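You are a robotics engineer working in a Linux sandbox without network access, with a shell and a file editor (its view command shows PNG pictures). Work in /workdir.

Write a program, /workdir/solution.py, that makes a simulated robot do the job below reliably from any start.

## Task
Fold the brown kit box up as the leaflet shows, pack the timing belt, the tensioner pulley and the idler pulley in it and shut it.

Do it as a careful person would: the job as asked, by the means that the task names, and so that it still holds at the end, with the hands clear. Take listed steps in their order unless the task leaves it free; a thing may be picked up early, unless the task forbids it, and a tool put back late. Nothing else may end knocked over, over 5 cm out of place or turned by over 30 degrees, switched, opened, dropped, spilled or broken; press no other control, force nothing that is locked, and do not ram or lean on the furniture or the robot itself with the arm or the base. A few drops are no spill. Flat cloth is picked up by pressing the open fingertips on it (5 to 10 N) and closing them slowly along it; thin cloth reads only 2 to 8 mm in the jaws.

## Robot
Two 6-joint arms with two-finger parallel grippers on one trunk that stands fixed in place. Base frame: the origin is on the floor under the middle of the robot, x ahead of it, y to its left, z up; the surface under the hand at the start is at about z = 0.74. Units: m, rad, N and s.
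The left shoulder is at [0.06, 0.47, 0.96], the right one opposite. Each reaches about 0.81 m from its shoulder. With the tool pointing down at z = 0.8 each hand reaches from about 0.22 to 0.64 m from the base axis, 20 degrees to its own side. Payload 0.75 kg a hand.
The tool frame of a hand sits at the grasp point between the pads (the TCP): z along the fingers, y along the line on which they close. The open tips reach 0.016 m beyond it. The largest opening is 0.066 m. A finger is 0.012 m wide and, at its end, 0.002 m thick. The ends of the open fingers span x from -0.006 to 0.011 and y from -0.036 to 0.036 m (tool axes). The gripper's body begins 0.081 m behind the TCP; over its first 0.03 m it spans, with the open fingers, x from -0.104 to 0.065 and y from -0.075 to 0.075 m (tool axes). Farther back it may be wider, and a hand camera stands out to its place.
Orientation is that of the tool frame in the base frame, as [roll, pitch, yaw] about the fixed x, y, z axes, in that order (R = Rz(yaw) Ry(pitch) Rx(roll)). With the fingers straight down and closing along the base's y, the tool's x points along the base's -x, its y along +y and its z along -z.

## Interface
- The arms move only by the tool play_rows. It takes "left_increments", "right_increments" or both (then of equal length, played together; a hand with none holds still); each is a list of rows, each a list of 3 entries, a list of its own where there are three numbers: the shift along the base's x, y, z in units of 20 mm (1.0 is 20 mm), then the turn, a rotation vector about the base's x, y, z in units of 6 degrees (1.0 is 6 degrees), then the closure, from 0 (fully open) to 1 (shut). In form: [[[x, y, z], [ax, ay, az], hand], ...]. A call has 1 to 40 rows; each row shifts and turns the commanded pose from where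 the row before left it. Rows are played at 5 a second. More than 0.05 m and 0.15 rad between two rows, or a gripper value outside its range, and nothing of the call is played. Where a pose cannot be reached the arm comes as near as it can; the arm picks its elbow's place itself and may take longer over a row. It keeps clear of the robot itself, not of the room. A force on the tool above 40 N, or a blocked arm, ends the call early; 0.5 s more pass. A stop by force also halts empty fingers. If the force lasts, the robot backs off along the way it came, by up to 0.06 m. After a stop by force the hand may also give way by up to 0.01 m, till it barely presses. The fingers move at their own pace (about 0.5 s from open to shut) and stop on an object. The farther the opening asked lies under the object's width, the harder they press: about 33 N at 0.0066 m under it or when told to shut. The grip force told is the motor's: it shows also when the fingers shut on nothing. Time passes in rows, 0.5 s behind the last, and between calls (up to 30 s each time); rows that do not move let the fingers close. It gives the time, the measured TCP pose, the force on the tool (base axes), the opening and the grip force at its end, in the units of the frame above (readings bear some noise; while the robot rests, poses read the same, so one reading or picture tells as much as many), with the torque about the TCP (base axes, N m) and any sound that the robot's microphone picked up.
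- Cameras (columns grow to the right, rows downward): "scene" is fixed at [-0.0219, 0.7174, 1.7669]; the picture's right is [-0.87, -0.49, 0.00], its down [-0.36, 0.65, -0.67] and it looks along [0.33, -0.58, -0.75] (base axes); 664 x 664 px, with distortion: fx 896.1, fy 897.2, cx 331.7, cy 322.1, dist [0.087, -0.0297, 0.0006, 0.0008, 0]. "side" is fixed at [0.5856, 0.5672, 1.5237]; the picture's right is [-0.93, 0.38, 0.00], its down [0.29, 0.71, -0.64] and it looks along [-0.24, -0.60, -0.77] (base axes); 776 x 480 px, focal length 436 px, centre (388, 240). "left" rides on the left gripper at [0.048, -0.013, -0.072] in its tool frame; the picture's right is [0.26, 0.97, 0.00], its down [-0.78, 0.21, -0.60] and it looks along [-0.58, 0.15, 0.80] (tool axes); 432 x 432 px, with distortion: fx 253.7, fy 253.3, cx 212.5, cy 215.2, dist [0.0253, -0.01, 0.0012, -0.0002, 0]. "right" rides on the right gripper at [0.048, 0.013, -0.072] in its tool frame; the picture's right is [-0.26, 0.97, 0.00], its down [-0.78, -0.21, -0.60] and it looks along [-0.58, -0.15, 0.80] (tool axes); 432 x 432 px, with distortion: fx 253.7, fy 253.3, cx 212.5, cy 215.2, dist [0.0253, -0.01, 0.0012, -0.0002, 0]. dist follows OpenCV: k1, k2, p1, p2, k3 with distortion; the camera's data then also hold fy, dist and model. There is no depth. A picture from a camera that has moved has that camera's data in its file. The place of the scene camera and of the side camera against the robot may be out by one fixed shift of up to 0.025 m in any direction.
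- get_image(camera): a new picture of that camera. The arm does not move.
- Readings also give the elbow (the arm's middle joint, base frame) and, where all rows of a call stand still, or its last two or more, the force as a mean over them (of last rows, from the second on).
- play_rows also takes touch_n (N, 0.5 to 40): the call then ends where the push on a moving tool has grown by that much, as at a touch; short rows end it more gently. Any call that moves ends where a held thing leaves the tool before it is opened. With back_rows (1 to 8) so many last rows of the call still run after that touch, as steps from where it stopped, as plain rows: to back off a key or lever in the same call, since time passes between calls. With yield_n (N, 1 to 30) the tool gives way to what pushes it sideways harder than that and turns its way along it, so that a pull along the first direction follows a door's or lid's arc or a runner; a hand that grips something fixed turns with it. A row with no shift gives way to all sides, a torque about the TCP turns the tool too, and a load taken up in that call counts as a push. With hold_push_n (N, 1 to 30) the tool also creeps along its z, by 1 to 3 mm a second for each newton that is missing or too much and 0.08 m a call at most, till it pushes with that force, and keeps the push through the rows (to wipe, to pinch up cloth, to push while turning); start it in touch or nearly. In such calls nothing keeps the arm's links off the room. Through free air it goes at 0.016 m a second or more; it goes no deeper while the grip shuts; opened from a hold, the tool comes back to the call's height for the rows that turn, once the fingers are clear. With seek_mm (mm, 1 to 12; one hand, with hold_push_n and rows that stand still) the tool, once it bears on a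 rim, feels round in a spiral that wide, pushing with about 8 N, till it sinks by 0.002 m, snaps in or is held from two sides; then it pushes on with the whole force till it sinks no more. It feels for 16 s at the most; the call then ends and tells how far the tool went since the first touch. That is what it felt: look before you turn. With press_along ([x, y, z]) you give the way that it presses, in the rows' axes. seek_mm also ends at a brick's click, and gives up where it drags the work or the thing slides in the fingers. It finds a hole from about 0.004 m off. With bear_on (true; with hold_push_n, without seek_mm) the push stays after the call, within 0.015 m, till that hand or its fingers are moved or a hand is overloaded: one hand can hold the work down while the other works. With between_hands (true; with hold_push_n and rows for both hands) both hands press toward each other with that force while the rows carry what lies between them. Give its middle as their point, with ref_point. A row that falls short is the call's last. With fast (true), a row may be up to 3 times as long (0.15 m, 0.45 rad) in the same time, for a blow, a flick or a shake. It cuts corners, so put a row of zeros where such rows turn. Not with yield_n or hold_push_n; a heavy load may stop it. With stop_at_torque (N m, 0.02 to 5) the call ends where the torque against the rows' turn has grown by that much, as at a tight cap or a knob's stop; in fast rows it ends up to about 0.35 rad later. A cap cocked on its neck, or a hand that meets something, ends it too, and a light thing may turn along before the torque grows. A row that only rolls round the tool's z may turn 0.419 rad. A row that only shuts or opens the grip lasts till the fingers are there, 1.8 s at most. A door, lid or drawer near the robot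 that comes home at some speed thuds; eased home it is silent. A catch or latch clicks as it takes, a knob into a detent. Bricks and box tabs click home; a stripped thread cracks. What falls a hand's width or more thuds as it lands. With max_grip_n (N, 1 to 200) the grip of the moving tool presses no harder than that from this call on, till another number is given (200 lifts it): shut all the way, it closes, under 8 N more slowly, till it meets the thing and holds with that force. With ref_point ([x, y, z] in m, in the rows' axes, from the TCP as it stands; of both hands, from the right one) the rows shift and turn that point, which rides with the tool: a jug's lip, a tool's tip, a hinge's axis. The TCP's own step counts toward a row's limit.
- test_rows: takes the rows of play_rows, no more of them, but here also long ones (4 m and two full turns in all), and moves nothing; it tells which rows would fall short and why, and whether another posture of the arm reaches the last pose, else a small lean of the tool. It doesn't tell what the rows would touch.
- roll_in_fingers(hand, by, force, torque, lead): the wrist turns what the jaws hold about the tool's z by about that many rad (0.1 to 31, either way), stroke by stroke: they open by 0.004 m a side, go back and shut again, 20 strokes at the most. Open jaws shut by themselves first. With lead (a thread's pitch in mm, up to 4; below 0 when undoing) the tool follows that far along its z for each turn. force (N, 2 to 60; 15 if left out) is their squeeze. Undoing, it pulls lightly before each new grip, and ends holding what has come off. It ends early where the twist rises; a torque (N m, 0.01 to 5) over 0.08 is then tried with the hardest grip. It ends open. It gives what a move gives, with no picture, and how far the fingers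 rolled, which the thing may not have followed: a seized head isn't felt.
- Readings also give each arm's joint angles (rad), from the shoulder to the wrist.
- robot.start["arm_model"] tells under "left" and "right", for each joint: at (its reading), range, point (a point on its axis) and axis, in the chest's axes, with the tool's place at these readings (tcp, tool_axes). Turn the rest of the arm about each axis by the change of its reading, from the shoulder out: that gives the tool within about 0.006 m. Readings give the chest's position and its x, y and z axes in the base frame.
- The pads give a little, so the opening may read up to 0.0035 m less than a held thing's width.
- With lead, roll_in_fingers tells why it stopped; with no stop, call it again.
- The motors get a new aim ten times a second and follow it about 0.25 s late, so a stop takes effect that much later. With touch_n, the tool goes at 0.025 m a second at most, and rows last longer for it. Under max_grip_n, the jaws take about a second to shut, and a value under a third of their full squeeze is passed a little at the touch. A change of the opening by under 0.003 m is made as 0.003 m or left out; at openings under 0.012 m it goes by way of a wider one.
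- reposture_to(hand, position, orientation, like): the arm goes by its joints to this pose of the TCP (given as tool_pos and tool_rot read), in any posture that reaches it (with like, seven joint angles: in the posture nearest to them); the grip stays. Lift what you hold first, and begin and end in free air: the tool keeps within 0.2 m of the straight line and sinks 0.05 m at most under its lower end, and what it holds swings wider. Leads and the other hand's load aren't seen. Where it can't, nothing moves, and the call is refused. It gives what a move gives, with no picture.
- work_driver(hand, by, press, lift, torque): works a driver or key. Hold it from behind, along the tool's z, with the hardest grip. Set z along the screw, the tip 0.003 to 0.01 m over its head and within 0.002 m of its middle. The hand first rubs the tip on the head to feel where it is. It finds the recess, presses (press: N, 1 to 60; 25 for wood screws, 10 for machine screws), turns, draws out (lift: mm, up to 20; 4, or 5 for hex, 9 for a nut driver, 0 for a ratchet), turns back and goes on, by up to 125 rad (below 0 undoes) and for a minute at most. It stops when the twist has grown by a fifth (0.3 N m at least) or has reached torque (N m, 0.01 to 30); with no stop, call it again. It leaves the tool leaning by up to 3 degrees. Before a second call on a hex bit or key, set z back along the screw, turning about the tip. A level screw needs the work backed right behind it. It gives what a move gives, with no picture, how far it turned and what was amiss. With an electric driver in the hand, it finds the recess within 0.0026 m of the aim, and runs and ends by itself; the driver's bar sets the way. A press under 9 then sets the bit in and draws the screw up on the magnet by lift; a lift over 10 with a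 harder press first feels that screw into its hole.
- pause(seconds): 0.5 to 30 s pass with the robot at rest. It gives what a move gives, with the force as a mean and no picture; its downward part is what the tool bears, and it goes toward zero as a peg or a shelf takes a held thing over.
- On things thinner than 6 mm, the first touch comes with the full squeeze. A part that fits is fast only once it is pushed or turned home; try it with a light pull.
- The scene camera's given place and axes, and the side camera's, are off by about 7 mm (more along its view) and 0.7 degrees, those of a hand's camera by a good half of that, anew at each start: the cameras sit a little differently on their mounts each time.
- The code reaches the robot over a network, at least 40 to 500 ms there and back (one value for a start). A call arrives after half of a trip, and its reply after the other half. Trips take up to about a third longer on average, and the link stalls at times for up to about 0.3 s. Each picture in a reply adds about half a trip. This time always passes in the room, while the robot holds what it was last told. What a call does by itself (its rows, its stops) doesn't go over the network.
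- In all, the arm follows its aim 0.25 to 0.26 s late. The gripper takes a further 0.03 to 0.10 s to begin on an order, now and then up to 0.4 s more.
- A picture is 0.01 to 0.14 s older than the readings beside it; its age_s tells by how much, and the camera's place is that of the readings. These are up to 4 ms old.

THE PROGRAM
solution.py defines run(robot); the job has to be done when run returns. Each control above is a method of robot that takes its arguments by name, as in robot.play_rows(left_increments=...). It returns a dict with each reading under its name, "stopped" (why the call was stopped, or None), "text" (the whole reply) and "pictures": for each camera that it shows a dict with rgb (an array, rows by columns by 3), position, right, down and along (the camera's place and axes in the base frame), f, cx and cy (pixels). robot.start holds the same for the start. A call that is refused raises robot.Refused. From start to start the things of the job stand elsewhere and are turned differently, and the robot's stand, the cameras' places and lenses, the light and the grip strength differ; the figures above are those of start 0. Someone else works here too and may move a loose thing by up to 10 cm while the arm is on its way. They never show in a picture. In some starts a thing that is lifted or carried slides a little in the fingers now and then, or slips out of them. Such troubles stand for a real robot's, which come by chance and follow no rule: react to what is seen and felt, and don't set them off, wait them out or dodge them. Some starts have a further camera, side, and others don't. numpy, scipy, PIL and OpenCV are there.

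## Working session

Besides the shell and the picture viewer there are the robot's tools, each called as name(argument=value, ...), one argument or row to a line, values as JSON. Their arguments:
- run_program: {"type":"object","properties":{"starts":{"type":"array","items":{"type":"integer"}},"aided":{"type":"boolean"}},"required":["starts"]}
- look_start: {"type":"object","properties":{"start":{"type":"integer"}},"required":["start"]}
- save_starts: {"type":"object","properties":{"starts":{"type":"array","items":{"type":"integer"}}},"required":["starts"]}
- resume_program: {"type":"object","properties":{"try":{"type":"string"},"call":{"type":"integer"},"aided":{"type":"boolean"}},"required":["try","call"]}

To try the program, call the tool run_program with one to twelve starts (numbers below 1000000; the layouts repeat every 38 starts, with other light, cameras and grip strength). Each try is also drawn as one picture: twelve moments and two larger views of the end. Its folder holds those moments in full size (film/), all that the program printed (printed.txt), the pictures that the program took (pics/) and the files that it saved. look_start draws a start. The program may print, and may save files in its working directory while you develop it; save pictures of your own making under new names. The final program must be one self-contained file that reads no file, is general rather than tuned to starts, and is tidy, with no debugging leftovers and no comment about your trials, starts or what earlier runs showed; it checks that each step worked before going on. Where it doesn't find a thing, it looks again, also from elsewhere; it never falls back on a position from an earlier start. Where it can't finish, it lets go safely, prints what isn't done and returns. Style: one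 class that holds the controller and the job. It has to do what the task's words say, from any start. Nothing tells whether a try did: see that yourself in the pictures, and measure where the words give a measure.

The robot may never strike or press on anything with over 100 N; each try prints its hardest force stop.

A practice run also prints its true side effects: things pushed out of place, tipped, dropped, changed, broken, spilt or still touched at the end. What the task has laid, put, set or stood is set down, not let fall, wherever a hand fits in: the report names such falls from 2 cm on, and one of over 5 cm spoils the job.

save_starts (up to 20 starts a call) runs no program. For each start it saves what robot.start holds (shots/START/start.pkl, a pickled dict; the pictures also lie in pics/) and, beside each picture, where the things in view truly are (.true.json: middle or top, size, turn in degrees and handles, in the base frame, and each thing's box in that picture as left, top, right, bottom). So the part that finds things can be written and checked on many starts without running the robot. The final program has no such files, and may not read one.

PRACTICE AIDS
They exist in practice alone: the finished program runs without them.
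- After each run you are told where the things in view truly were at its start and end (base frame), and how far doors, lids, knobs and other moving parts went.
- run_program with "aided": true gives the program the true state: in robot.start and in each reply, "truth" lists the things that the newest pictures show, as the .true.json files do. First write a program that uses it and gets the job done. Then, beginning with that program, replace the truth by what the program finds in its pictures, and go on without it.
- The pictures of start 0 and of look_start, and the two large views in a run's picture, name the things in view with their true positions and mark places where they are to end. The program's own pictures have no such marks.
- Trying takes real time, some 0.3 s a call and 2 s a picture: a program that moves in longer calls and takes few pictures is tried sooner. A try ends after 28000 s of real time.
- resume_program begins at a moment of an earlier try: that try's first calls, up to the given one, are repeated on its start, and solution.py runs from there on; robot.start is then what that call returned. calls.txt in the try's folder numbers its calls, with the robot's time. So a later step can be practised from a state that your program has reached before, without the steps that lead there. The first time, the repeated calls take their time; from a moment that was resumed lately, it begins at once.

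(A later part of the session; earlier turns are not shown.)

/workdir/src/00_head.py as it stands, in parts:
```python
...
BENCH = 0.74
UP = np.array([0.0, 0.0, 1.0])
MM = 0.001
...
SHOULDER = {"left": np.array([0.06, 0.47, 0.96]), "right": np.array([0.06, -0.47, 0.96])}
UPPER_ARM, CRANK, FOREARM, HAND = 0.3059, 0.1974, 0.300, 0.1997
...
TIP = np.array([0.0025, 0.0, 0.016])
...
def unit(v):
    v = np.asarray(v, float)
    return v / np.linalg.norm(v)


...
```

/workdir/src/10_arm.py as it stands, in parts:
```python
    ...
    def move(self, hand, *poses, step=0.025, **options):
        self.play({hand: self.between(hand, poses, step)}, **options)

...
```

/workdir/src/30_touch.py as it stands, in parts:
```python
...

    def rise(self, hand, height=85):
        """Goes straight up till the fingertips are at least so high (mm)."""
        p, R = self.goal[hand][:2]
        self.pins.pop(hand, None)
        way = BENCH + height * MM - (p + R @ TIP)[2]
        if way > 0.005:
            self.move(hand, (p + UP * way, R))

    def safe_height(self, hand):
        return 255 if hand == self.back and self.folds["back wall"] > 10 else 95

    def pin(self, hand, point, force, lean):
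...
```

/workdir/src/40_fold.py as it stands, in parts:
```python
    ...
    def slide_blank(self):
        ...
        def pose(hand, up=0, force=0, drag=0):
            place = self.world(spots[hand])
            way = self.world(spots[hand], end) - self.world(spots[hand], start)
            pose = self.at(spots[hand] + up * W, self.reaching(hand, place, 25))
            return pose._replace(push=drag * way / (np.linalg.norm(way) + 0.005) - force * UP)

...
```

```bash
                or min(self.clearance(name, place, box) for box in blend([self.box, end], 8)) < 0.008)

    def set_aside(self, name, places):
        """Moves a part to the nearest free spot at its hand's end of the bench."""
        m = np.sign(SHOULDER[PARTS[name].hand][1])
        farthest = max(m * place[1] for place in places.values())
        spots = [np.array([x, m * y, 0]) for x in np.arange(0.40 if name == BELT else 0.34, 0.59, 0.02)
                 for y in (0.40, 0.42, min(max(farthest, 0.42), 0.5))]

        def cost(spot):
            room = min([np.linalg.norm(spot[:2] - place[:2]) - 0.095 for other, place in places.items() if other != name]
                       + [self.clearance(name, spot, self.box) - 0.025, 0.0])
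            return np.linalg.norm(spot[:2] - places[name][:2]) - 30 * room

        spot = min(spots, key=cost)
        self.transfer(name, places[name], np.array([*spot[:2], BENCH]), V if name == BELT else None)
        places[name] = spot

    def clear_bench(self):
        """Sets the parts aside that are in the way of the blank, or awkward to reach."""
        places = {name: self.find_part(name) for name in PARTS}
        for name in PARTS:
            if self.is_in_the_way(name, places[name]) or self.is_awkward(name, places[name]):
                self.set_aside(name, places)

    def is_inside(self, name, place):
        u, v, _ = np.abs(self.local(self.footprint(name, place))).max(0) + PARTS[name].width / 2 / MM
        return u < 92 and v < 92

    def pack(self, name):
        """Puts a part in the box: the belt in the half on the robot's left, the pulleys in the other."""
        hand, place = PARTS[name].hand, self.find_part(name)
        if not self.is_inside(name, place):
            if self.is_awkward(name, place):
                places = {other: self.find_part(other) for other in PARTS if PARTS[other].hand == hand}
                self.set_aside(name, places)
                place = places[name]
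            u = {BELT: 0, TENSIONER: -38, IDLER: 40}[name]
            goal = self.world((u, 38 if hand == self.back else -32, 0))
            self.transfer(name, place, goal, self.heading(V if name == BELT else U), CARD * MM,
                          0.225 if hand == self.back else 0.075)
            score, place = self.match_part(name, self.look(hand), goal[:2], (0.05, 0.05))
            if score < 0.6 or not self.is_inside(name, place):
                raise Trouble(f"the {name} isn't in the box")
        self.packed.add(name)
EOF
cat > src/70_job.py <<'EOF'

    # -------------------------------------------------------------------- the job

    def achieve(self, aim, done, step, *args, watch=(), tries=3):
        """Does a step and looks at the box, till that shows the step done or, with nothing to show, it ran through."""
        for _ in range(tries):
            if done and done():
                return
            try:
                step(*args)
                through = True
            except Trouble as trouble:
                print(f"Trouble on the way to {aim}: {trouble}.")
                self.let_go()
                through = False
            self.track(watch)
            if done() if done else through:
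                return
        raise Trouble(f"could not {aim}")

    def fold(self, panel, least, step, *args, also=(), tries=3):
        name = panel if isinstance(panel, str) else ("near " if panel[1] == NEAR else "far ") + panel[0]
        self.achieve(f"fold the {name}", lambda: self.folds[panel] >= least, step, *args, watch=(panel, *also), tries=tries)

    def is_in_place(self):
        return np.all(np.abs(self.box - self.bench_pose()) < (0.01, 0.012, 0.05))

    def is_shut(self):
        return self.folds["back wall"] > 82 and self.folds["back wall"] + self.folds["lid"] > 176

    def work(self):
        self.wake()
        self.survey()
        self.achieve("clear the bench", None, self.clear_bench, tries=4)
        self.achieve("slide the blank into place", self.is_in_place, self.slide_blank, tries=4)
        for k in (NEAR, FAR):
            ears = ("front ear", k), ("back ear", k)
            self.fold(ears[0], 15, self.pick_up_ear, k, tries=5)
            self.fold(("side", k), 14, self.lift_side, k, also=ears[:1])
            self.fold(("side", k), 76, self.sweep_side, k, also=ears)
        for k in (FAR, NEAR):
            self.fold(("front ear", k), 68, self.turn_ear, k)
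        for k in (FAR, NEAR):
            self.fold(("back ear", k), 68, self.sweep_ear, k)
        self.fold("front wall", 8, self.lift_front)
        self.fold("inner wall", 85, self.roll_front, also=("front wall", "wall top"))
        self.fold("back wall", 28, self.raise_back, also=("lid",))
        for k in (NEAR, FAR):
            self.fold(("wing", k), 65, self.turn_wing, k)
        for k in (FAR, NEAR):
            self.fold(("wing", k), 87, self.pinch_wing, k)
        self.fold("flap", 52, self.bend_flap)
        for name in PARTS:
            self.achieve(f"pack the {name}", lambda: name in self.packed, self.pack, name, tries=4)
        self.achieve("shut the lid", self.is_shut, self.shut_lid, watch=("back wall", "lid", "flap"))
EOF
cat > src/90_dev.py <<'EOF'


import pickle, base64, zlib, copy, sys, traceback
np.set_printoptions(precision=1, suppress=True, linewidth=200)
SHORT = {'front wall':'fw','wall top':'wt','inner wall':'iw','back wall':'bw','lid':'lid','flap':'flap','side':'s','front ear':'fe','back ear':'be','wing':'w'}
def short(n): return SHORT[n] if isinstance(n, str) else SHORT[n[0]] + 'NF'[n[1] > 0]
STATE = None; CHEAT = False; STOP = None; PROBE = ()
class Dev(KitBoxJob):
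    def __init__(s, robot):
        s.truth = {}; s.piclog = []; s.count = 0; s.skip = 0; s.depth = 0; s.logf = open('log.txt', 'w'); s.stepname = ''
        super().__init__(robot if 'scene' in robot.start.get('pictures', {}) else type('R', (), {'start': dict(robot.start, pictures={'scene': 0})}))
        s.robot = robot; s.reading = dict(robot.start); s.note(robot.start)
    def log(s, *a): print(*a, file=s.logf, flush=True)
    def note(s, r):
        if r.get('truth'):
            for t in s.truth.values(): t['stale'] = t.get('stale', 0) + 1
        for t in r.get('truth') or []: s.truth[t['name'].replace('brown kit box ', '')] = dict(t)
        w, l, b = (s.truth.get(n) for n in ('back wall', 'lid', 'brown kit box'))
        if l and b and not l.get('stale') and (not w or w.get('stale')):
            yaw = np.radians(b['yaw']); d = (np.array(l['centre']) - b['centre']) * 1e3; a = np.radians(l['now'])
            s.truth['back wall'] = dict(now=np.degrees(np.arctan2(d[2], d[:2] @ [-np.sin(yaw), np.cos(yaw)] - 91.6) - np.arctan2(86.5 * np.sin(a), 48 + 86.5 * np.cos(a))), centre=[0, 0, 0], derived=True)
        ex = [l for l in (r.get('text') or '').split('\n') if l and not l.startswith(('t:', 'left_', 'right_', 'chest ', 'left joints allow', 'right joints allow', 'truth', 'stops so far'))]
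        if ex: s.log('   >>', ' | '.join(ex)[:120])
        return super().note(r)
    def look(s, name):
        g = s.robot.get_image
        class Rb:
            def get_image(_, camera):
                r = g(camera=camera); s.note({'truth': r.get('truth')}); return r
        rb = s.robot; s.robot = Rb()
        try: return super().look(name)
        finally: s.robot = rb
    def state(s):
        return copy.deepcopy({k: {h: tuple(g) for h, g in v.items()} if k == 'goal' else v for k, v in s.__dict__.items() if k not in ('robot', 'sightings', 'piclog', 'reading', 'truth', 'logf', 'skip', 'depth')})
    def mark(s, tag):
        s.note(s.robot.pause(seconds=0.5))
        pickle.dump((s.reading['t'], s.state()), open(f'state_{tag}.pkl', 'wb'))
    def restore(s):
        s.__dict__.update(pickle.loads(zlib.decompress(base64.b64decode(STATE)))); s.sightings = []
        s.goal = {h: Pose(*g) for h, g in s.goal.items()}; s.skip, s.count = s.count, 0
    def tname(s, n):
        if isinstance(n, str): return {'flap': 'lid flap'}.get(n, n)
        return ('left ' if n[1] * s.sense < 0 else 'right ') + {'wing': 'lid wing'}.get(n[0], n[0])
    def true(s, n, age=3):
        t = s.truth.get(s.tname(n), {}); return t.get('now', np.nan) if t.get('stale', 0) <= age else np.nan
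    def true_box(s):
        b = s.truth.get('brown kit box')
        if not b: return None
        t = np.array([*b['centre'][:2], np.radians(b['yaw'])]); t[2] = s.box[2] + (t[2] - s.box[2] + np.pi) % (2 * np.pi) - np.pi
        if not hasattr(s, 'off'): s.off = (s.box - t) * [1, 1, 0]
        return t + s.off
    def wake(s):
        if not s.skip: super().wake()
    def survey(s):
        if s.skip: return
        super().survey(); s.true_box(); s.log('survey', len(s.sightings), s.box * [1e3, 1e3, 57.3], getattr(s, 'off', np.zeros(3)) * 1e3)
    def achieve(s, aim, done, step, *args, **k):
        if s.depth: return super().achieve(aim, done, step, *args, **k)
        s.count += 1
        if s.count <= s.skip: return
        if STOP and s.count > STOP: raise Trouble('STOP')
        s.count -= 1; s.mark(s.count + 1); s.count += 1; s.stepname = step.__name__
        s.log(f"{s.count} {step.__name__} {' '.join(map(str, args))} t={s.reading['t']:.0f}")
        s.depth += 1
        try: super().achieve(aim, done, step, *args, **k)
        finally: s.depth -= 1
    def let_go(s):
        s.log('   TROUBLE', sys.exc_info()[1], [f.name + ':' + str(f.lineno) for f in traceback.extract_tb(sys.exc_info()[2])][1:3]); super().let_go()
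    def play(s, ways, retries=3, **o):
        try: super().play(ways, retries, **o)
        finally:
            f = sys._getframe(1)
            while f.f_code.co_name in ('move', 'go', 'move_both', 'set_grip', 'approach', 'grip_card', 'release_card'): f = f.f_back
            if s.box is not None and f.f_code.co_name not in ('survey', 'overlook', 'rise', 'find_part', 'play'):
                o = f'      .{f.f_code.co_name}:{f.f_lineno}'
                for h in ways: o += f" {'FB'[h == s.back]}{s.fingertip(h)} e{s.local(s.pose(h)[0]) - s.local(s.goal[h][0])} F{np.round(np.array(s.reading[h + '_contact_force']) @ s.box_axes(s.box[2])).astype(int)} g{s.opening(h) * 1e3:.1f}"
                s.log(o, s.truthline(0))
    def truthline(s, age=3):
        t = s.true_box()
        if t is None: return ''
        return f"| box {np.round(s.local([*t[:2], BENCH])[:2]).astype(int)} {np.degrees(t[2] - s.box[2]) * s.sense:.0f} " + ' '.join(f'{short(n)}{s.true(n, age):.0f}' for n in list(PANELS)[1:] if abs(s.true(n, age)) > 1.5)
    def track(s, watch=()):
        s.watch = watch
        super().track(watch)
    def fit_box(s, pictures, watch):
        before = s.state(); t = s.true_box()
        s.piclog.append(dict(pictures=[{k: v for k, v in p.items() if k != 'colours'} for p in pictures], watch=watch, state=before, box=t, folds={n: s.true(n) for n in list(PANELS)[1:]}, step=f'{s.count} {s.stepname}'))
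        if CHEAT:
            s.log('   true', s.truthline()); s.box = t
            s.folds.update({n: s.true(n) for n in list(PANELS)[1:] if np.isfinite(s.true(n))})
        else:
            super().fit_box(pictures, watch)
            s.log('   seen', s.box * [1e3, 1e3, 57.3], ' '.join(f'{short(n)}{a:.0f}' for n, a in s.folds.items() if abs(a) > 1.5)); s.log('   true', s.truthline())
    def match_part(s, name, picture, centre, span):
        score, place = super().match_part(name, picture, centre, span); t = s.truth.get(name)
        s.log(f"      match {name} {picture['name']} {score:.2f}", np.array(place) * [1e3, 1e3, 57.3], (np.array(place[:2]) - t['centre'][:2] - s.off[:2]) * 1e3 if t else '')
        return score, place
def run(robot):
    s = Dev(robot)
    if STATE: s.restore()
    try: experiment(s) if 'experiment' in globals() else s.work()
    except Trouble as e: print('TROUBLE', e); s.log('END', e); s.look('scene'); s.count -= 1; s.mark('fail')
    finally: pickle.dump(s.piclog, open('pics.pkl', 'wb'))
    print('steps', s.count)
EOF
cat > src/25_track.py <<'EOF'

    # --------------------------------------------------------- following the box

    def track(self, watch=()):
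        self.fit_box(self.overlook(), watch)

    def fit_box(self, pictures, watch):
        pass
EOF
cat > mk.py <<'EOF'
#!/usr/bin/env python3
"""mk.py final | [from=RUN:TAG] [exp=FILE] [CHEAT=True] [STOP=n]"""
import sys,glob,pickle,zlib,base64
src=''.join(open(f).read() for f in sorted(glob.glob('/workdir/src/[0-8]*.py')))
if sys.argv[1:]==['final']:
    src+=open('/workdir/src/99_run.py').read()
else:
    src+=open('/workdir/src/90_dev.py').read()
    for a in sys.argv[1:]:
        k,v=a.split('=')
        if k=='exp': src+=open(v).read()
        elif k=='from':
            r,tag=v.split(':'); r=glob.glob(f'/workdir/runs/{r}*')[0]
            t,st=pickle.load(open(f'{r}/state_{tag}.pkl','rb'))
            src+='\nSTATE=%r\n'%base64.b64encode(zlib.compress(pickle.dumps(st)))
            L=[l.split() for l in open(f'{r}/calls.txt')]
            print('resume',r.split('/')[-1],[l[0] for l in L if l[3]=='pause' and abs(float(l[1])-t)<0.15])
        else: src+=f'\n{k}={v}\n'
open('/workdir/solution.py','w').write(src); compile(src,'solution.py','exec')
EOF
python3 - <<'EOF'
p='/workdir/tools/dry.py'; t=open(p).read()
a=t.index("    def look(s,name): return None"); 
t=t[:a]+'''    def look(s,name): return None
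    def wake(s):
        s.reading['text']='click'
        for h in S.HANDS: s.goal[h]=S.Pose(*s.rest_pose(h)); s.aim[h]=s.joints_for(h,*s.rest_pose(h)); s.command[h]=s.rest_pose(h); s.slack[h],s.trim[h]=np.zeros(6),np.zeros(3)
    def survey(s):
        T=truth(s.n); b=T['brown kit box']; s.box=np.array([*b['centre'][:2],np.radians(b['yaw'])])
        if np.cos(s.box[2])<0: s.sense,s.front,s.back=-1,'left','right'
        s.places={n:(*T[n]['centre'][:2],np.radians(T[n]['yaw'])*(n==S.BELT)) for n in S.PARTS}
    def learn(s,*a): pass
    def match_part(s,name,*a): return 1,s.places[name]
    def check_hold(s,n): pass
    def opening(s,h): return max(s.gap[h],0.006)
    def transfer(s,name,place,goal,closing,*a):
        super().transfer(name,place,goal,closing,*a); s.places[name]=(*goal[:2],0 if closing is None else np.arctan2(closing[1],closing[0])+np.pi/2)
        if '-v' in sys.argv: print('  moved',name,np.array(place[:2])*1e3,goal[:2]*1e3)
    def fit_box(s,*a): pass
    def mark(s,tag): pass
    def log(s,*a):
        if '-v' in sys.argv: print(*a)
if __name__=='__main__':
    os.chdir('/tmp')
    for n in [int(a) for a in sys.argv[1:] if a.isdigit()] or [1]:
        s=Dry(Fake(n)); s.n=n; s.dry=True
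        try: s.work()
        except S.Trouble as e: print(e)
        print(n,'calls',s.robot.n,'rows',s.robot.rows)
'''
t=t.replace("from common import start","from common import start,truth").replace("return {'stopped':None,'text':'','t':0}","return {'stopped':None,'t':0}")
t=t.replace("in('move','go','move_both','set_grip')","in('move','go','move_both','set_grip','approach','grip_card','release_card')").replace("""'go' in (sys._getframe(2).f_code.co_name,)""","""sys._getframe(2).f_code.co_name in ('go','overlook')""")
open(p,'w').write(t)
EOF
./mk.py CHEAT=True && python3 tools/dry.py 1 -v
```

```text
1 clear_bench  t=0
  ! take:1102 rleaf 9@3/4 
  ! take:1103 rleaf 9@0/2 
  moved tensioner pulley [ 606. -284.] [ 580. -400.]
  moved idler pulley [ 423. -333.] [ 420. -400.]
2 slide_blank  t=0
  ! slide_blank:733 rjoint -0@15/16 q4
  ! slide_blank:738 rjoint -2@1/20 q4
3 pick_up_ear -1 t=0
  ! pin:671 ljoint 3@17/18 q4
  ! pin:672 ljoint 3@1/3 q4
4 lift_side -1 t=0
5 sweep_side -1 t=0
6 pick_up_ear 1 t=0
7 lift_side 1 t=0
  ! lift_side:766 rleaf -1@4/13 
8 sweep_side 1 t=0
9 turn_ear 1 t=0
  ! rise:661 ljoint 3@0/4 q4
10 turn_ear -1 t=0
11 sweep_ear 1 t=0
12 sweep_ear -1 t=0
13 lift_front  t=0
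14 roll_front  t=0
15 raise_back  t=0
16 turn_wing -1 t=0
  ! turn_wing:980 lbody 1@21/22 flap
  ! turn_wing:982 lbody 1@0/9 flap
17 turn_wing 1 t=0
  ! turn_wing:980 lbody 1@21/22 flap
  ! turn_wing:982 lbody 1@0/9 flap
18 pinch_wing 1 t=0
  ! pinch_wing:1002 lbody 8@10/22 flap
  ! pinch_wing:1004 lbody 8@1/14 flap
19 pinch_wing -1 t=0
  ! pinch_wing:1002 lbody 8@10/22 flap
  ! pinch_wing:1004 lbody 8@1/14 flap
20 bend_flap  t=0
21 pack timing belt t=0
  moved timing belt [381. 353.] [401.3  48. ]
  ! rise:661 lreach -1@6/7 
  ! overlook:693 lreach 1@0/24 
22 pack tensioner pulley t=0
  moved tensioner pulley [ 580. -400.] [360.9 -20.7]
23 pack idler pulley t=0
  moved idler pulley [ 420. -400.] [438.9 -23.4]
24 shut_lid  t=0
  ! shut_lid:1057 lbody -1@23/34 lid
  ! shut_lid:1058 lbody 0@0/2 lid
  ! shut_lid:1059 lbody -1@0/4 lid
1 calls 262 rows 2770
```

```bash
cd /workdir && python3 - <<'EOF'
p='/workdir/src/30_touch.py'; t=open(p).read()
a=t.index('    def rise('); b=t.index('    def safe_height')
t=t[:a]+'''    def rise(self, hand, height=85):
        """Goes up till the fingertips are at least so high (mm), as straight as the arm's reach allows."""
        p, R = self.goal[hand][:2]
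        self.pins.pop(hand, None)
        way = BENCH + height * MM - (p + R @ TIP)[2]
        if way > 0.005:
            wrist = p + UP * way - R[:, 2] * HAND - SHOULDER[hand]
            beyond = max(np.linalg.norm(wrist[:2]) - np.sqrt(0.585 ** 2 - wrist[2] ** 2), 0)
            self.move(hand, (p + UP * way - beyond * unit(wrist * [1, 1, 0]), R))

'''+t[b:]
open(p,'w').write(t)
EOF
sed -i 's/self.reaching(hand, place, 25))/self.reaching(hand, place, 8))/' src/40_fold.py; ./mk.py CHEAT=True && python3 tools/dry.py 0 16 5 9 35 | grep -v 'flap$\|shut_lid\|joint 3'
```

```text
  ! lift_side:767 lleaf -2@27/28 
  ! lift_side:768 lleaf -12@9/13 
  ! lift_side:774 lleaf 3@0/10 
  ! take:1104 rjoint 5@3/4 q4
  ! take:1105 rjoint 5@0/2 q4
  ! transfer:1124 hands 10@17/24 L[-118  -16 -103] R[-118    0 -103]
  ! rise:663 hands 11@4/7 L[-118  -24 -110] R[-118    8 -103]
  ! transfer:1124 hands 15@16/23 L[-118   24 -103] R[-118   24 -103]
  ! rise:663 hands 17@4/7 L[-118   24 -103] R[-118   24 -103]
0 calls 254 rows 2743
  ! overlook:695 lreach -8@31/32 
  ! slide_blank:735 lreach -8@0/17 
  ! lift_side:768 rleaf -1@4/13 
  ! take:1104 rjoint -3@3/4 q4
  ! take:1105 rjoint -3@0/2 q4
  ! transfer:1122 rjoint 2@0/4 q4
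16 calls 253 rows 2760
  ! lift_side:768 rleaf -1@4/13 
  ! take:1104 rjoint -2@3/4 q4
  ! take:1105 rjoint -2@0/2 q4
5 calls 253 rows 2727
  ! take:1099 rleaf 7@14/15 
  ! take:1099 rleaf -29@2/3 
  ! take:1104 rleaf -48@3/4 
  ! take:1105 rleaf -34@0/2 
  ! transfer:1122 rleaf -23@0/2 
   !! joint jump 12 [0.  3.6]
   !! joint jump 13 [0.  6.3]
  ! transfer:1124 rleaf 3@0/14 , rjoint -10@12/14 q4
  ! transfer:1126 rjoint -8@0/4 q4
  ! transfer:1127 rjoint -5@0/2 q3
   !! joint jump 1 [0.  3.1]
  ! transfer:1128 rjoint -9@1/4 q4
  ! lift_side:768 rleaf -1@4/13 
9 calls 262 rows 2780
  ! take:1099 rleaf 3@3/4 
  ! take:1104 rleaf -17@3/4 
  ! take:1105 rleaf -17@0/2 
  ! transfer:1122 rleaf -6@0/2 
  ! lift_side:767 lleaf -2@27/28 
  ! lift_side:768 lleaf -12@9/13 
  ! lift_side:774 lleaf 3@0/10 
  ! transfer:1124 hands 10@14/21 L[-118  -24 -103] R[-118    8 -103]
  ! rise:663 hands 11@4/7 L[-118  -24 -110] R[-118    8 -103]
  ! transfer:1124 hands 15@16/23 L[-118   24 -103] R[-118   24 -103]
  ! rise:663 hands 17@4/7 L[-118   24 -103] R[-118   24 -103]
35 calls 254 rows 2776
```

```bash
cd /workdir && ls && wc -l src/* && cat src/00_head.py src/10_arm.py
```

```text
exp
mk.py
mk.sh
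old
pics
runs
shots
solution.py
src
start0
tools
v
  155 src/00_head.py
  164 src/10_arm.py
  218 src/20_cam.py
    8 src/25_track.py
   55 src/27_items.py
  110 src/30_touch.py
  366 src/40_fold.py
  118 src/50_pack.py
   55 src/70_job.py
  104 src/90_dev.py
 1353 total
"""Folds the kit box up, packs the belt and the two pulleys in it and shuts it."""
import re
from typing import NamedTuple

import cv2
import numpy as np
from scipy.optimize import least_squares
from scipy.spatial.transform import Rotation

HANDS = ("left", "right")
BENCH = 0.74
UP = np.array([0.0, 0.0, 1.0])
MM = 0.001

# The arms: shoulder, links, and how far each joint trails its command.
SHOULDER = {"left": np.array([0.06, 0.47, 0.96]), "right": np.array([0.06, -0.47, 0.96])}
UPPER_ARM, CRANK, FOREARM, HAND = 0.3059, 0.1974, 0.300, 0.1997
JOINT_LAG = np.array([5.4, 2.7, 2.6, 1.3, 1.3, 3.8]) * 1e-3
JOINT_STIFFNESS = np.array([250.0, 265.0, 227.0, 40.0, 40.0, 20.0])
OPENING = 0.066
TIP = np.array([0.0025, 0.0, 0.016])

# The blank, in mm.  Box frame: u across, v from the front wall to the lid, w up.
CARD = 3.0
OUTLINE = [(0, -193.4), (90.8, -193.4), (93.8, -146.3), (93.8, -139.6), (99, -139.6), (99, -148.9),
           (132.6, -148.9), (143, -128), (143, -88.2), (144.7, -88.2), (144.7, 88.2), (143, 88.2),
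           (143, 124.6), (132.8, 144.9), (94, 144.9), (105, 151), (118, 165), (132, 189), (132, 291.2),
           (92, 306.8), (92, 312.6), (87.5, 312.6), (75.8, 352.8), (0, 352.8)]
RIM = [((0, -193.4), (32, -193.4)), ((91, -191), (93.3, -151)), ((102, -148.9), (130, -148.9)),
       ((134.5, -145), (142, -130)), ((142.9, -125), (142.9, -92)), ((144.7, -85), (144.7, 85)),
       ((142.9, 92), (142.9, 121)), ((142, 126.5), (134.5, 141.5)), ((130, 144.9), (103, 144.9)),
       ((132, 192), (132, 289)), ((130, 292), (96, 305.3)), ((86.5, 316), (76.5, 350.5)),
       ((72, 352.8), (0, 352.8))]


U, V, W = np.eye(3)
NEAR, FAR = -1, 1


def panel_table():
    """For each panel: the one it hangs on, a point of its crease, the way out from there, its corners when flat."""
    def both(*half):
        return [*half, *((-u, v) for u, v in half[::-1])]

    panels = {"base": (None, (0, -93.1), (0, 1), both((96.5, -91.6), (96.5, 91.6))),
              "front wall": ("base", (0, -91.6), (0, -1), both((98, -139.6), (98, -91.6))),
              "wall top": ("front wall", (0, -139.6), (0, -1), both((93.8, -146.3), (93.8, -139.6))),
              "inner wall": ("wall top", (0, -146.3), (0, -1), both((90.8, -193.4), (93.8, -146.3))),
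              "back wall": ("base", (0, 91.6), (0, 1), both((98, 91.6), (98, 139.6))),
              "lid": ("back wall", (0, 139.6), (0, 1), both((92, 139.6), (92, 312.6))),
              "flap": ("lid", (0, 312.6), (0, 1), both((87.5, 312.6), (75.8, 352.8)))}
    for s in (NEAR, FAR):
        for name, parent, crease, out, corners in (
                ("side", "base", (96.5, 0), (1, 0), [(96.5, -88.2), (144.7, -88.2), (144.7, 88.2), (96.5, 88.2)]),
                ("front ear", ("side", s), (121, -88.2), (0, -1),
                 [(99, -148.9), (132.6, -148.9), (143, -128), (143, -88.2), (99, -88.2)]),
                ("back ear", ("side", s), (121, 88.2), (0, 1),
                 [(99, 88.2), (143, 88.2), (143, 124.6), (132.8, 144.9), (99, 144.9)]),
                ("wing", "lid", (92, 226), (1, 0), [(92, 145), (105, 151), (118, 165), (132, 189), (132, 291.2), (92, 306.8)])):
            panels[name, s] = (parent, (s * crease[0], crease[1]), (s * out[0], out[1]),
                               [(s * u, v) for u, v in corners][::s])
    return {name: (parent, np.array([*crease, CARD / 2]), np.array([*out, 0.0]), np.array(corners))
            for name, (parent, crease, out, corners) in panels.items()}


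PANELS = panel_table()


class Part(NamedTuple):
    """A thing to pack: the hand on whose side it lies, its width and length (m), and the grip that it takes (N)."""
    hand: str
    width: float
    length: float
    grip: float


BELT, TENSIONER, IDLER = "timing belt", "tensioner pulley", "idler pulley"
PARTS = {BELT: Part("left", 0.043, 0.137, 14), TENSIONER: Part("right", 0.054, 0.054, 25),
         IDLER: Part("right", 0.048, 0.048, 25)}
PART_HEIGHT, SLEEVE, RING = 0.022, 0.090, (0.0115, 0.0208)


def unit(v):
    v = np.asarray(v, float)
    return v / np.linalg.norm(v)


def cos_sin(degrees):
    return np.cos(np.radians(degrees)), np.sin(np.radians(degrees))


def blend(keys, steps):
    """The values on the way from the first of these keys through the others, in so many steps each."""
    keys = np.array(keys, float)
    return [a + (b - a) * k / steps for a, b in zip(keys, keys[1:]) for k in range(1, steps + 1)]


def turn(rotvec):
    return cv2.Rodrigues(np.asarray(rotvec, float))[0]


def rotvec(R):
    return Rotation.from_matrix(R).as_rotvec()


def rot_z(a):
    c, s = np.cos(a), np.sin(a)
    return np.array([[c, -s, 0], [s, c, 0], [0, 0, 1.0]])


def rot_y(a):
    c, s = np.cos(a), np.sin(a)
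    return np.array([[c, 0, s], [0, 1.0, 0], [-s, 0, c]])


def tool_axes(fingers, closing):
    """The tool's orientation, from the way that its fingers point and the line on which they close."""
    z = unit(fingers)
    y = unit(np.asarray(closing, float) - z * (z @ closing))
    return np.column_stack([np.cross(y, z), y, z])


class Pose(NamedTuple):
    """Where a tool is to be, how hard it is to push there (N) and, if that is to change, its opening."""
    p: np.ndarray
    R: np.ndarray
    push: np.ndarray = np.zeros(3)
    gap: float = None

    def shifted(self, by):
        return self._replace(p=self.p + by)

    def drawn_back(self, by):
        return self.shifted(-by * self.R[:, 2])

    def turned(self, Q, centre):
        return self._replace(p=centre + Q @ (self.p - centre), R=Q @ self.R)


class Trouble(Exception):
    """A step didn't work."""


class KitBoxJob:
    def __init__(self, robot):
        self.robot = robot
        self.reading = dict(robot.start)
        self.command, self.goal, self.aim, self.slack, self.trim = {}, {}, {}, {}, {}
        self.gap, self.unsure = {h: OPENING for h in HANDS}, set()
        self.fixed = [c for c in ("scene", "side") if c in robot.start["pictures"]]
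        self.errors = {c: np.zeros(15 if c in HANDS else 6) for c in (*HANDS, *self.fixed)}
        self.box = None
        self.sense, self.front, self.back = 1, "right", "left"
        self.folds = {name: 0.0 for name in PANELS}
        self.sightings, self.pins, self.packed = [], {}, set()

    # ---------------------------------------------------------------- kinematics

    @staticmethod
    def forward(hand, q):
        upper = rot_z(q[0]) @ rot_y(q[1] + CRANK)
        fore = rot_z(q[0]) @ rot_y(q[1] + q[2])
        R = fore @ rot_z(q[3]) @ rot_y(q[4]) @ rot_z(q[5])
        return SHOULDER[hand] + upper[:, 2] * UPPER_ARM + fore[:, 2] * FOREARM + R[:, 2] * HAND, R

    @staticmethod
    def inverse(hand, p, R):
        """The joint angles for a pose; the arm points at a wrist place that it cannot reach."""
        w = p - R[:, 2] * HAND - SHOULDER[hand]
        bend = np.arccos(np.clip((w @ w - UPPER_ARM ** 2 - FOREARM ** 2) / (2 * UPPER_ARM * FOREARM), -1, 1))
        waist = np.arctan2(w[1], w[0])
        lean = (np.arctan2(np.hypot(w[0], w[1]), w[2])
                - np.arctan2(FOREARM * np.sin(bend), UPPER_ARM + FOREARM * np.cos(bend)))
        M = (rot_z(waist) @ rot_y(lean + bend)).T @ R
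        return np.array([waist, lean - CRANK, bend + CRANK, np.arctan2(M[1, 2], M[0, 2]),
                         np.arccos(np.clip(M[2, 2], -1, 1)), np.arctan2(M[2, 1], -M[2, 0])])

    def jacobian(self, hand, q):
        p = self.forward(hand, q)[0]
        return np.column_stack([(self.forward(hand, q + d)[0] - p) / 1e-5 for d in np.eye(6) * 1e-5])

    def read_pose(self, hand):
        return (np.array(self.reading[hand + "_tool_pos"]),
                Rotation.from_euler("xyz", self.reading[hand + "_tool_rot"]).as_matrix())

    def joints(self, hand):
        return self.inverse(hand, *self.read_pose(hand))

    def corrected(self, hand, q, errors=None):
        """Where the tool truly is when its joints read q."""
        e = self.errors[hand] if errors is None else errors
        p, R = self.forward(hand, q + e[6:12])
        return p + e[12:15], R

    def pose(self, hand):
        return self.corrected(hand, self.joints(hand))

    def joints_for(self, hand, p, R):
        e = self.errors[hand]
        return self.inverse(hand, p - e[12:15], R) - e[6:12]

    # -------------------------------------------------------------------- motion

    def note(self, reply):
        self.reading.update(reply)
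        return reply

    def wake(self):
        """Brings both arms to their resting poses, from where their commands are known exactly."""
        for hand in HANDS:
            p, R = self.rest_pose(hand)
            self.note(self.robot.reposture_to(hand=hand, position=p.tolist(),
                                              orientation=Rotation.from_matrix(R).as_euler("xyz").tolist()))
            self.command[hand], self.goal[hand], self.aim[hand] = (p, R), Pose(*self.pose(hand)), self.joints(hand)
            self.slack[hand], self.trim[hand] = np.zeros(6), np.zeros(3)

    @staticmethod
    def rest_pose(hand):
        return SHOULDER[hand] * [0, 1, 0] + [0.33, 0, 0.98], tool_axes(-UP, [0, 1, 0])

    @staticmethod
    def sag(q):
        """How far each joint gives way to the arm's weight."""
        fore = rot_y(q[1] + q[2])
        wrist = fore @ rot_z(q[3])
        lever = np.cross(UP, (wrist @ rot_y(q[4]))[:, 2])
        return 1e-3 * np.array([0, 17.3 * np.sin(q[1] + CRANK) + 9.7 * fore[0, 2] + 2.8 * lever[1], 11.3 * fore[0, 2],
                                6.5 * lever @ fore[:, 2], 3.9 * lever @ wrist[:, 1], 0])

    def command_for(self, hand, pose):
        """What to command for a pose, against sag and friction and to push as hard as it says."""
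        q = self.joints_for(hand, pose.p + self.trim[hand], pose.R)
        self.slack[hand] = np.clip(self.slack[hand] + (q - self.aim[hand]) / 0.001, -1, 1)
        self.goal[hand], self.aim[hand] = pose._replace(gap=None), q
        self.gap[hand] = self.gap[hand] if pose.gap is None else pose.gap
        lead = self.jacobian(hand, q).T @ pose.push / JOINT_STIFFNESS - self.sag(q)
        return self.forward(hand, q + lead + self.slack[hand] * (JOINT_LAG + 0.44 * np.abs(lead)))

    def rows_for(self, ways):
        """The rows for ways of poses, {hand: [Pose, ...]}, and for each row the index of the pose it leads to."""
        rows, index = {hand: [] for hand in ways}, []
        for i in range(max(map(len, ways.values()))):
            steps = {}
            for hand, way in ways.items():
                (p0, R0), (p, R) = self.command[hand], self.command_for(hand, way[min(i, len(way) - 1)])
                steps[hand], self.command[hand] = (p - p0, rotvec(R @ R0.T)), (p, R)
            n = 1 + int(max(max(np.linalg.norm(d) / 0.045, np.linalg.norm(w) / 0.145) for d, w in steps.values()))
            index += [i] * n
            for hand, (d, w) in steps.items():
                closure = float(np.clip(1 - self.gap[hand] / OPENING, 0, 1))
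                rows[hand] += [[(d / n / 0.02).tolist(), (w / n / np.radians(6)).tolist(), closure]] * n
        return rows, index

    def play(self, ways, retries=3, **options):
        """Plays ways of poses, and goes on where card has only brushed both fingers."""
        ways = {hand: [pose._replace(gap=self.gap[hand]) if pose.gap is None and i == 0 else pose
                       for i, pose in enumerate(way)] for hand, way in ways.items()}
        rows, index = self.rows_for(ways)
        for first in range(0, len(index), 40):
            reply = self.note(self.robot.play_rows(**{h + "_increments": r[first:first + 40] for h, r in rows.items()},
                                                   **options))
            if reply["stopped"] or "out of reach" in reply["text"]:
                break
        else:
            return
        row = re.search(r"row (\d+)", reply["text"])
        done = index[min(first + (int(row[1]) - 1 if row else 0), len(index) - 1)]
        for hand in HANDS if reply["stopped"] else ways:
            self.aim[hand] = self.joints(hand)
            self.command[hand] = self.forward(hand, self.aim[hand] - self.sag(self.aim[hand]))
            self.unsure.add(hand)
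        for hand in ways:
            self.goal[hand] = Pose(*self.pose(hand))
        if "left the tool" not in str(reply["stopped"]) or not retries:
            raise Trouble(reply["stopped"] or "a pose is out of reach")
        rest = {hand: way[min(done, len(way) - 1):] for hand, way in ways.items()}
        self.play({**{hand: [self.goal[hand]] for hand in HANDS}, **rest}, retries - 1, **options)

    def between(self, hand, poses, step):
        """The way from the hand's goal through these poses, cut into rows."""
        p0, R0 = self.goal[hand][:2]
        way = []
        for p, R, *rest in poses:
            w = rotvec(R @ R0.T)
            n = int(max(1, np.ceil(np.linalg.norm(p - p0) / step), np.ceil(np.linalg.norm(w) / 0.12)))
            way += [Pose(p0 + (p - p0) * k / n, turn(w * k / n) @ R0, *rest) for k in range(1, n + 1)]
            p0, R0 = p, R
        return way

    def move(self, hand, *poses, step=0.025, **options):
        self.play({hand: self.between(hand, poses, step)}, **options)

    def move_both(self, step=0.025, **ways):
        self.play({hand: self.between(hand, way, step) for hand, way in ways.items()})

    def swing(self, hand, p, R):
        """The way to a pose by the joints, for long turns in free air."""
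        start, goal = self.joints_for(hand, *self.goal[hand][:2]), self.joints_for(hand, p, R)
        n = int(np.ceil(np.abs((goal - start) / [0.05, 0.05, 0.06, 0.07, 0.07, 0.09]).max())) + 1
        return [self.corrected(hand, start + (goal - start) * k / n) for k in range(1, n + 1)]

    def learn(self, hand, gain=0.7):
        """In free air: takes the hand's miss into the moves to come."""
        p, R = self.pose(hand)
        miss = self.goal[hand].p - p
        if hand in self.unsure:
            self.command[hand] = self.command[hand][0] - miss, R @ self.goal[hand].R.T @ self.command[hand][1]
            self.unsure.remove(hand)
        else:
            self.trim[hand] = np.clip(self.trim[hand] + gain * miss, -0.005, 0.005)

    def set_grip(self, hand, gap, **options):
        self.play({hand: [self.goal[hand]._replace(gap=gap)] * 2}, **options)

    def opening(self, hand):
        return self.reading[hand + "_finger_gap"]

    def wait(self, seconds):
        self.note(self.robot.pause(seconds=seconds))
```

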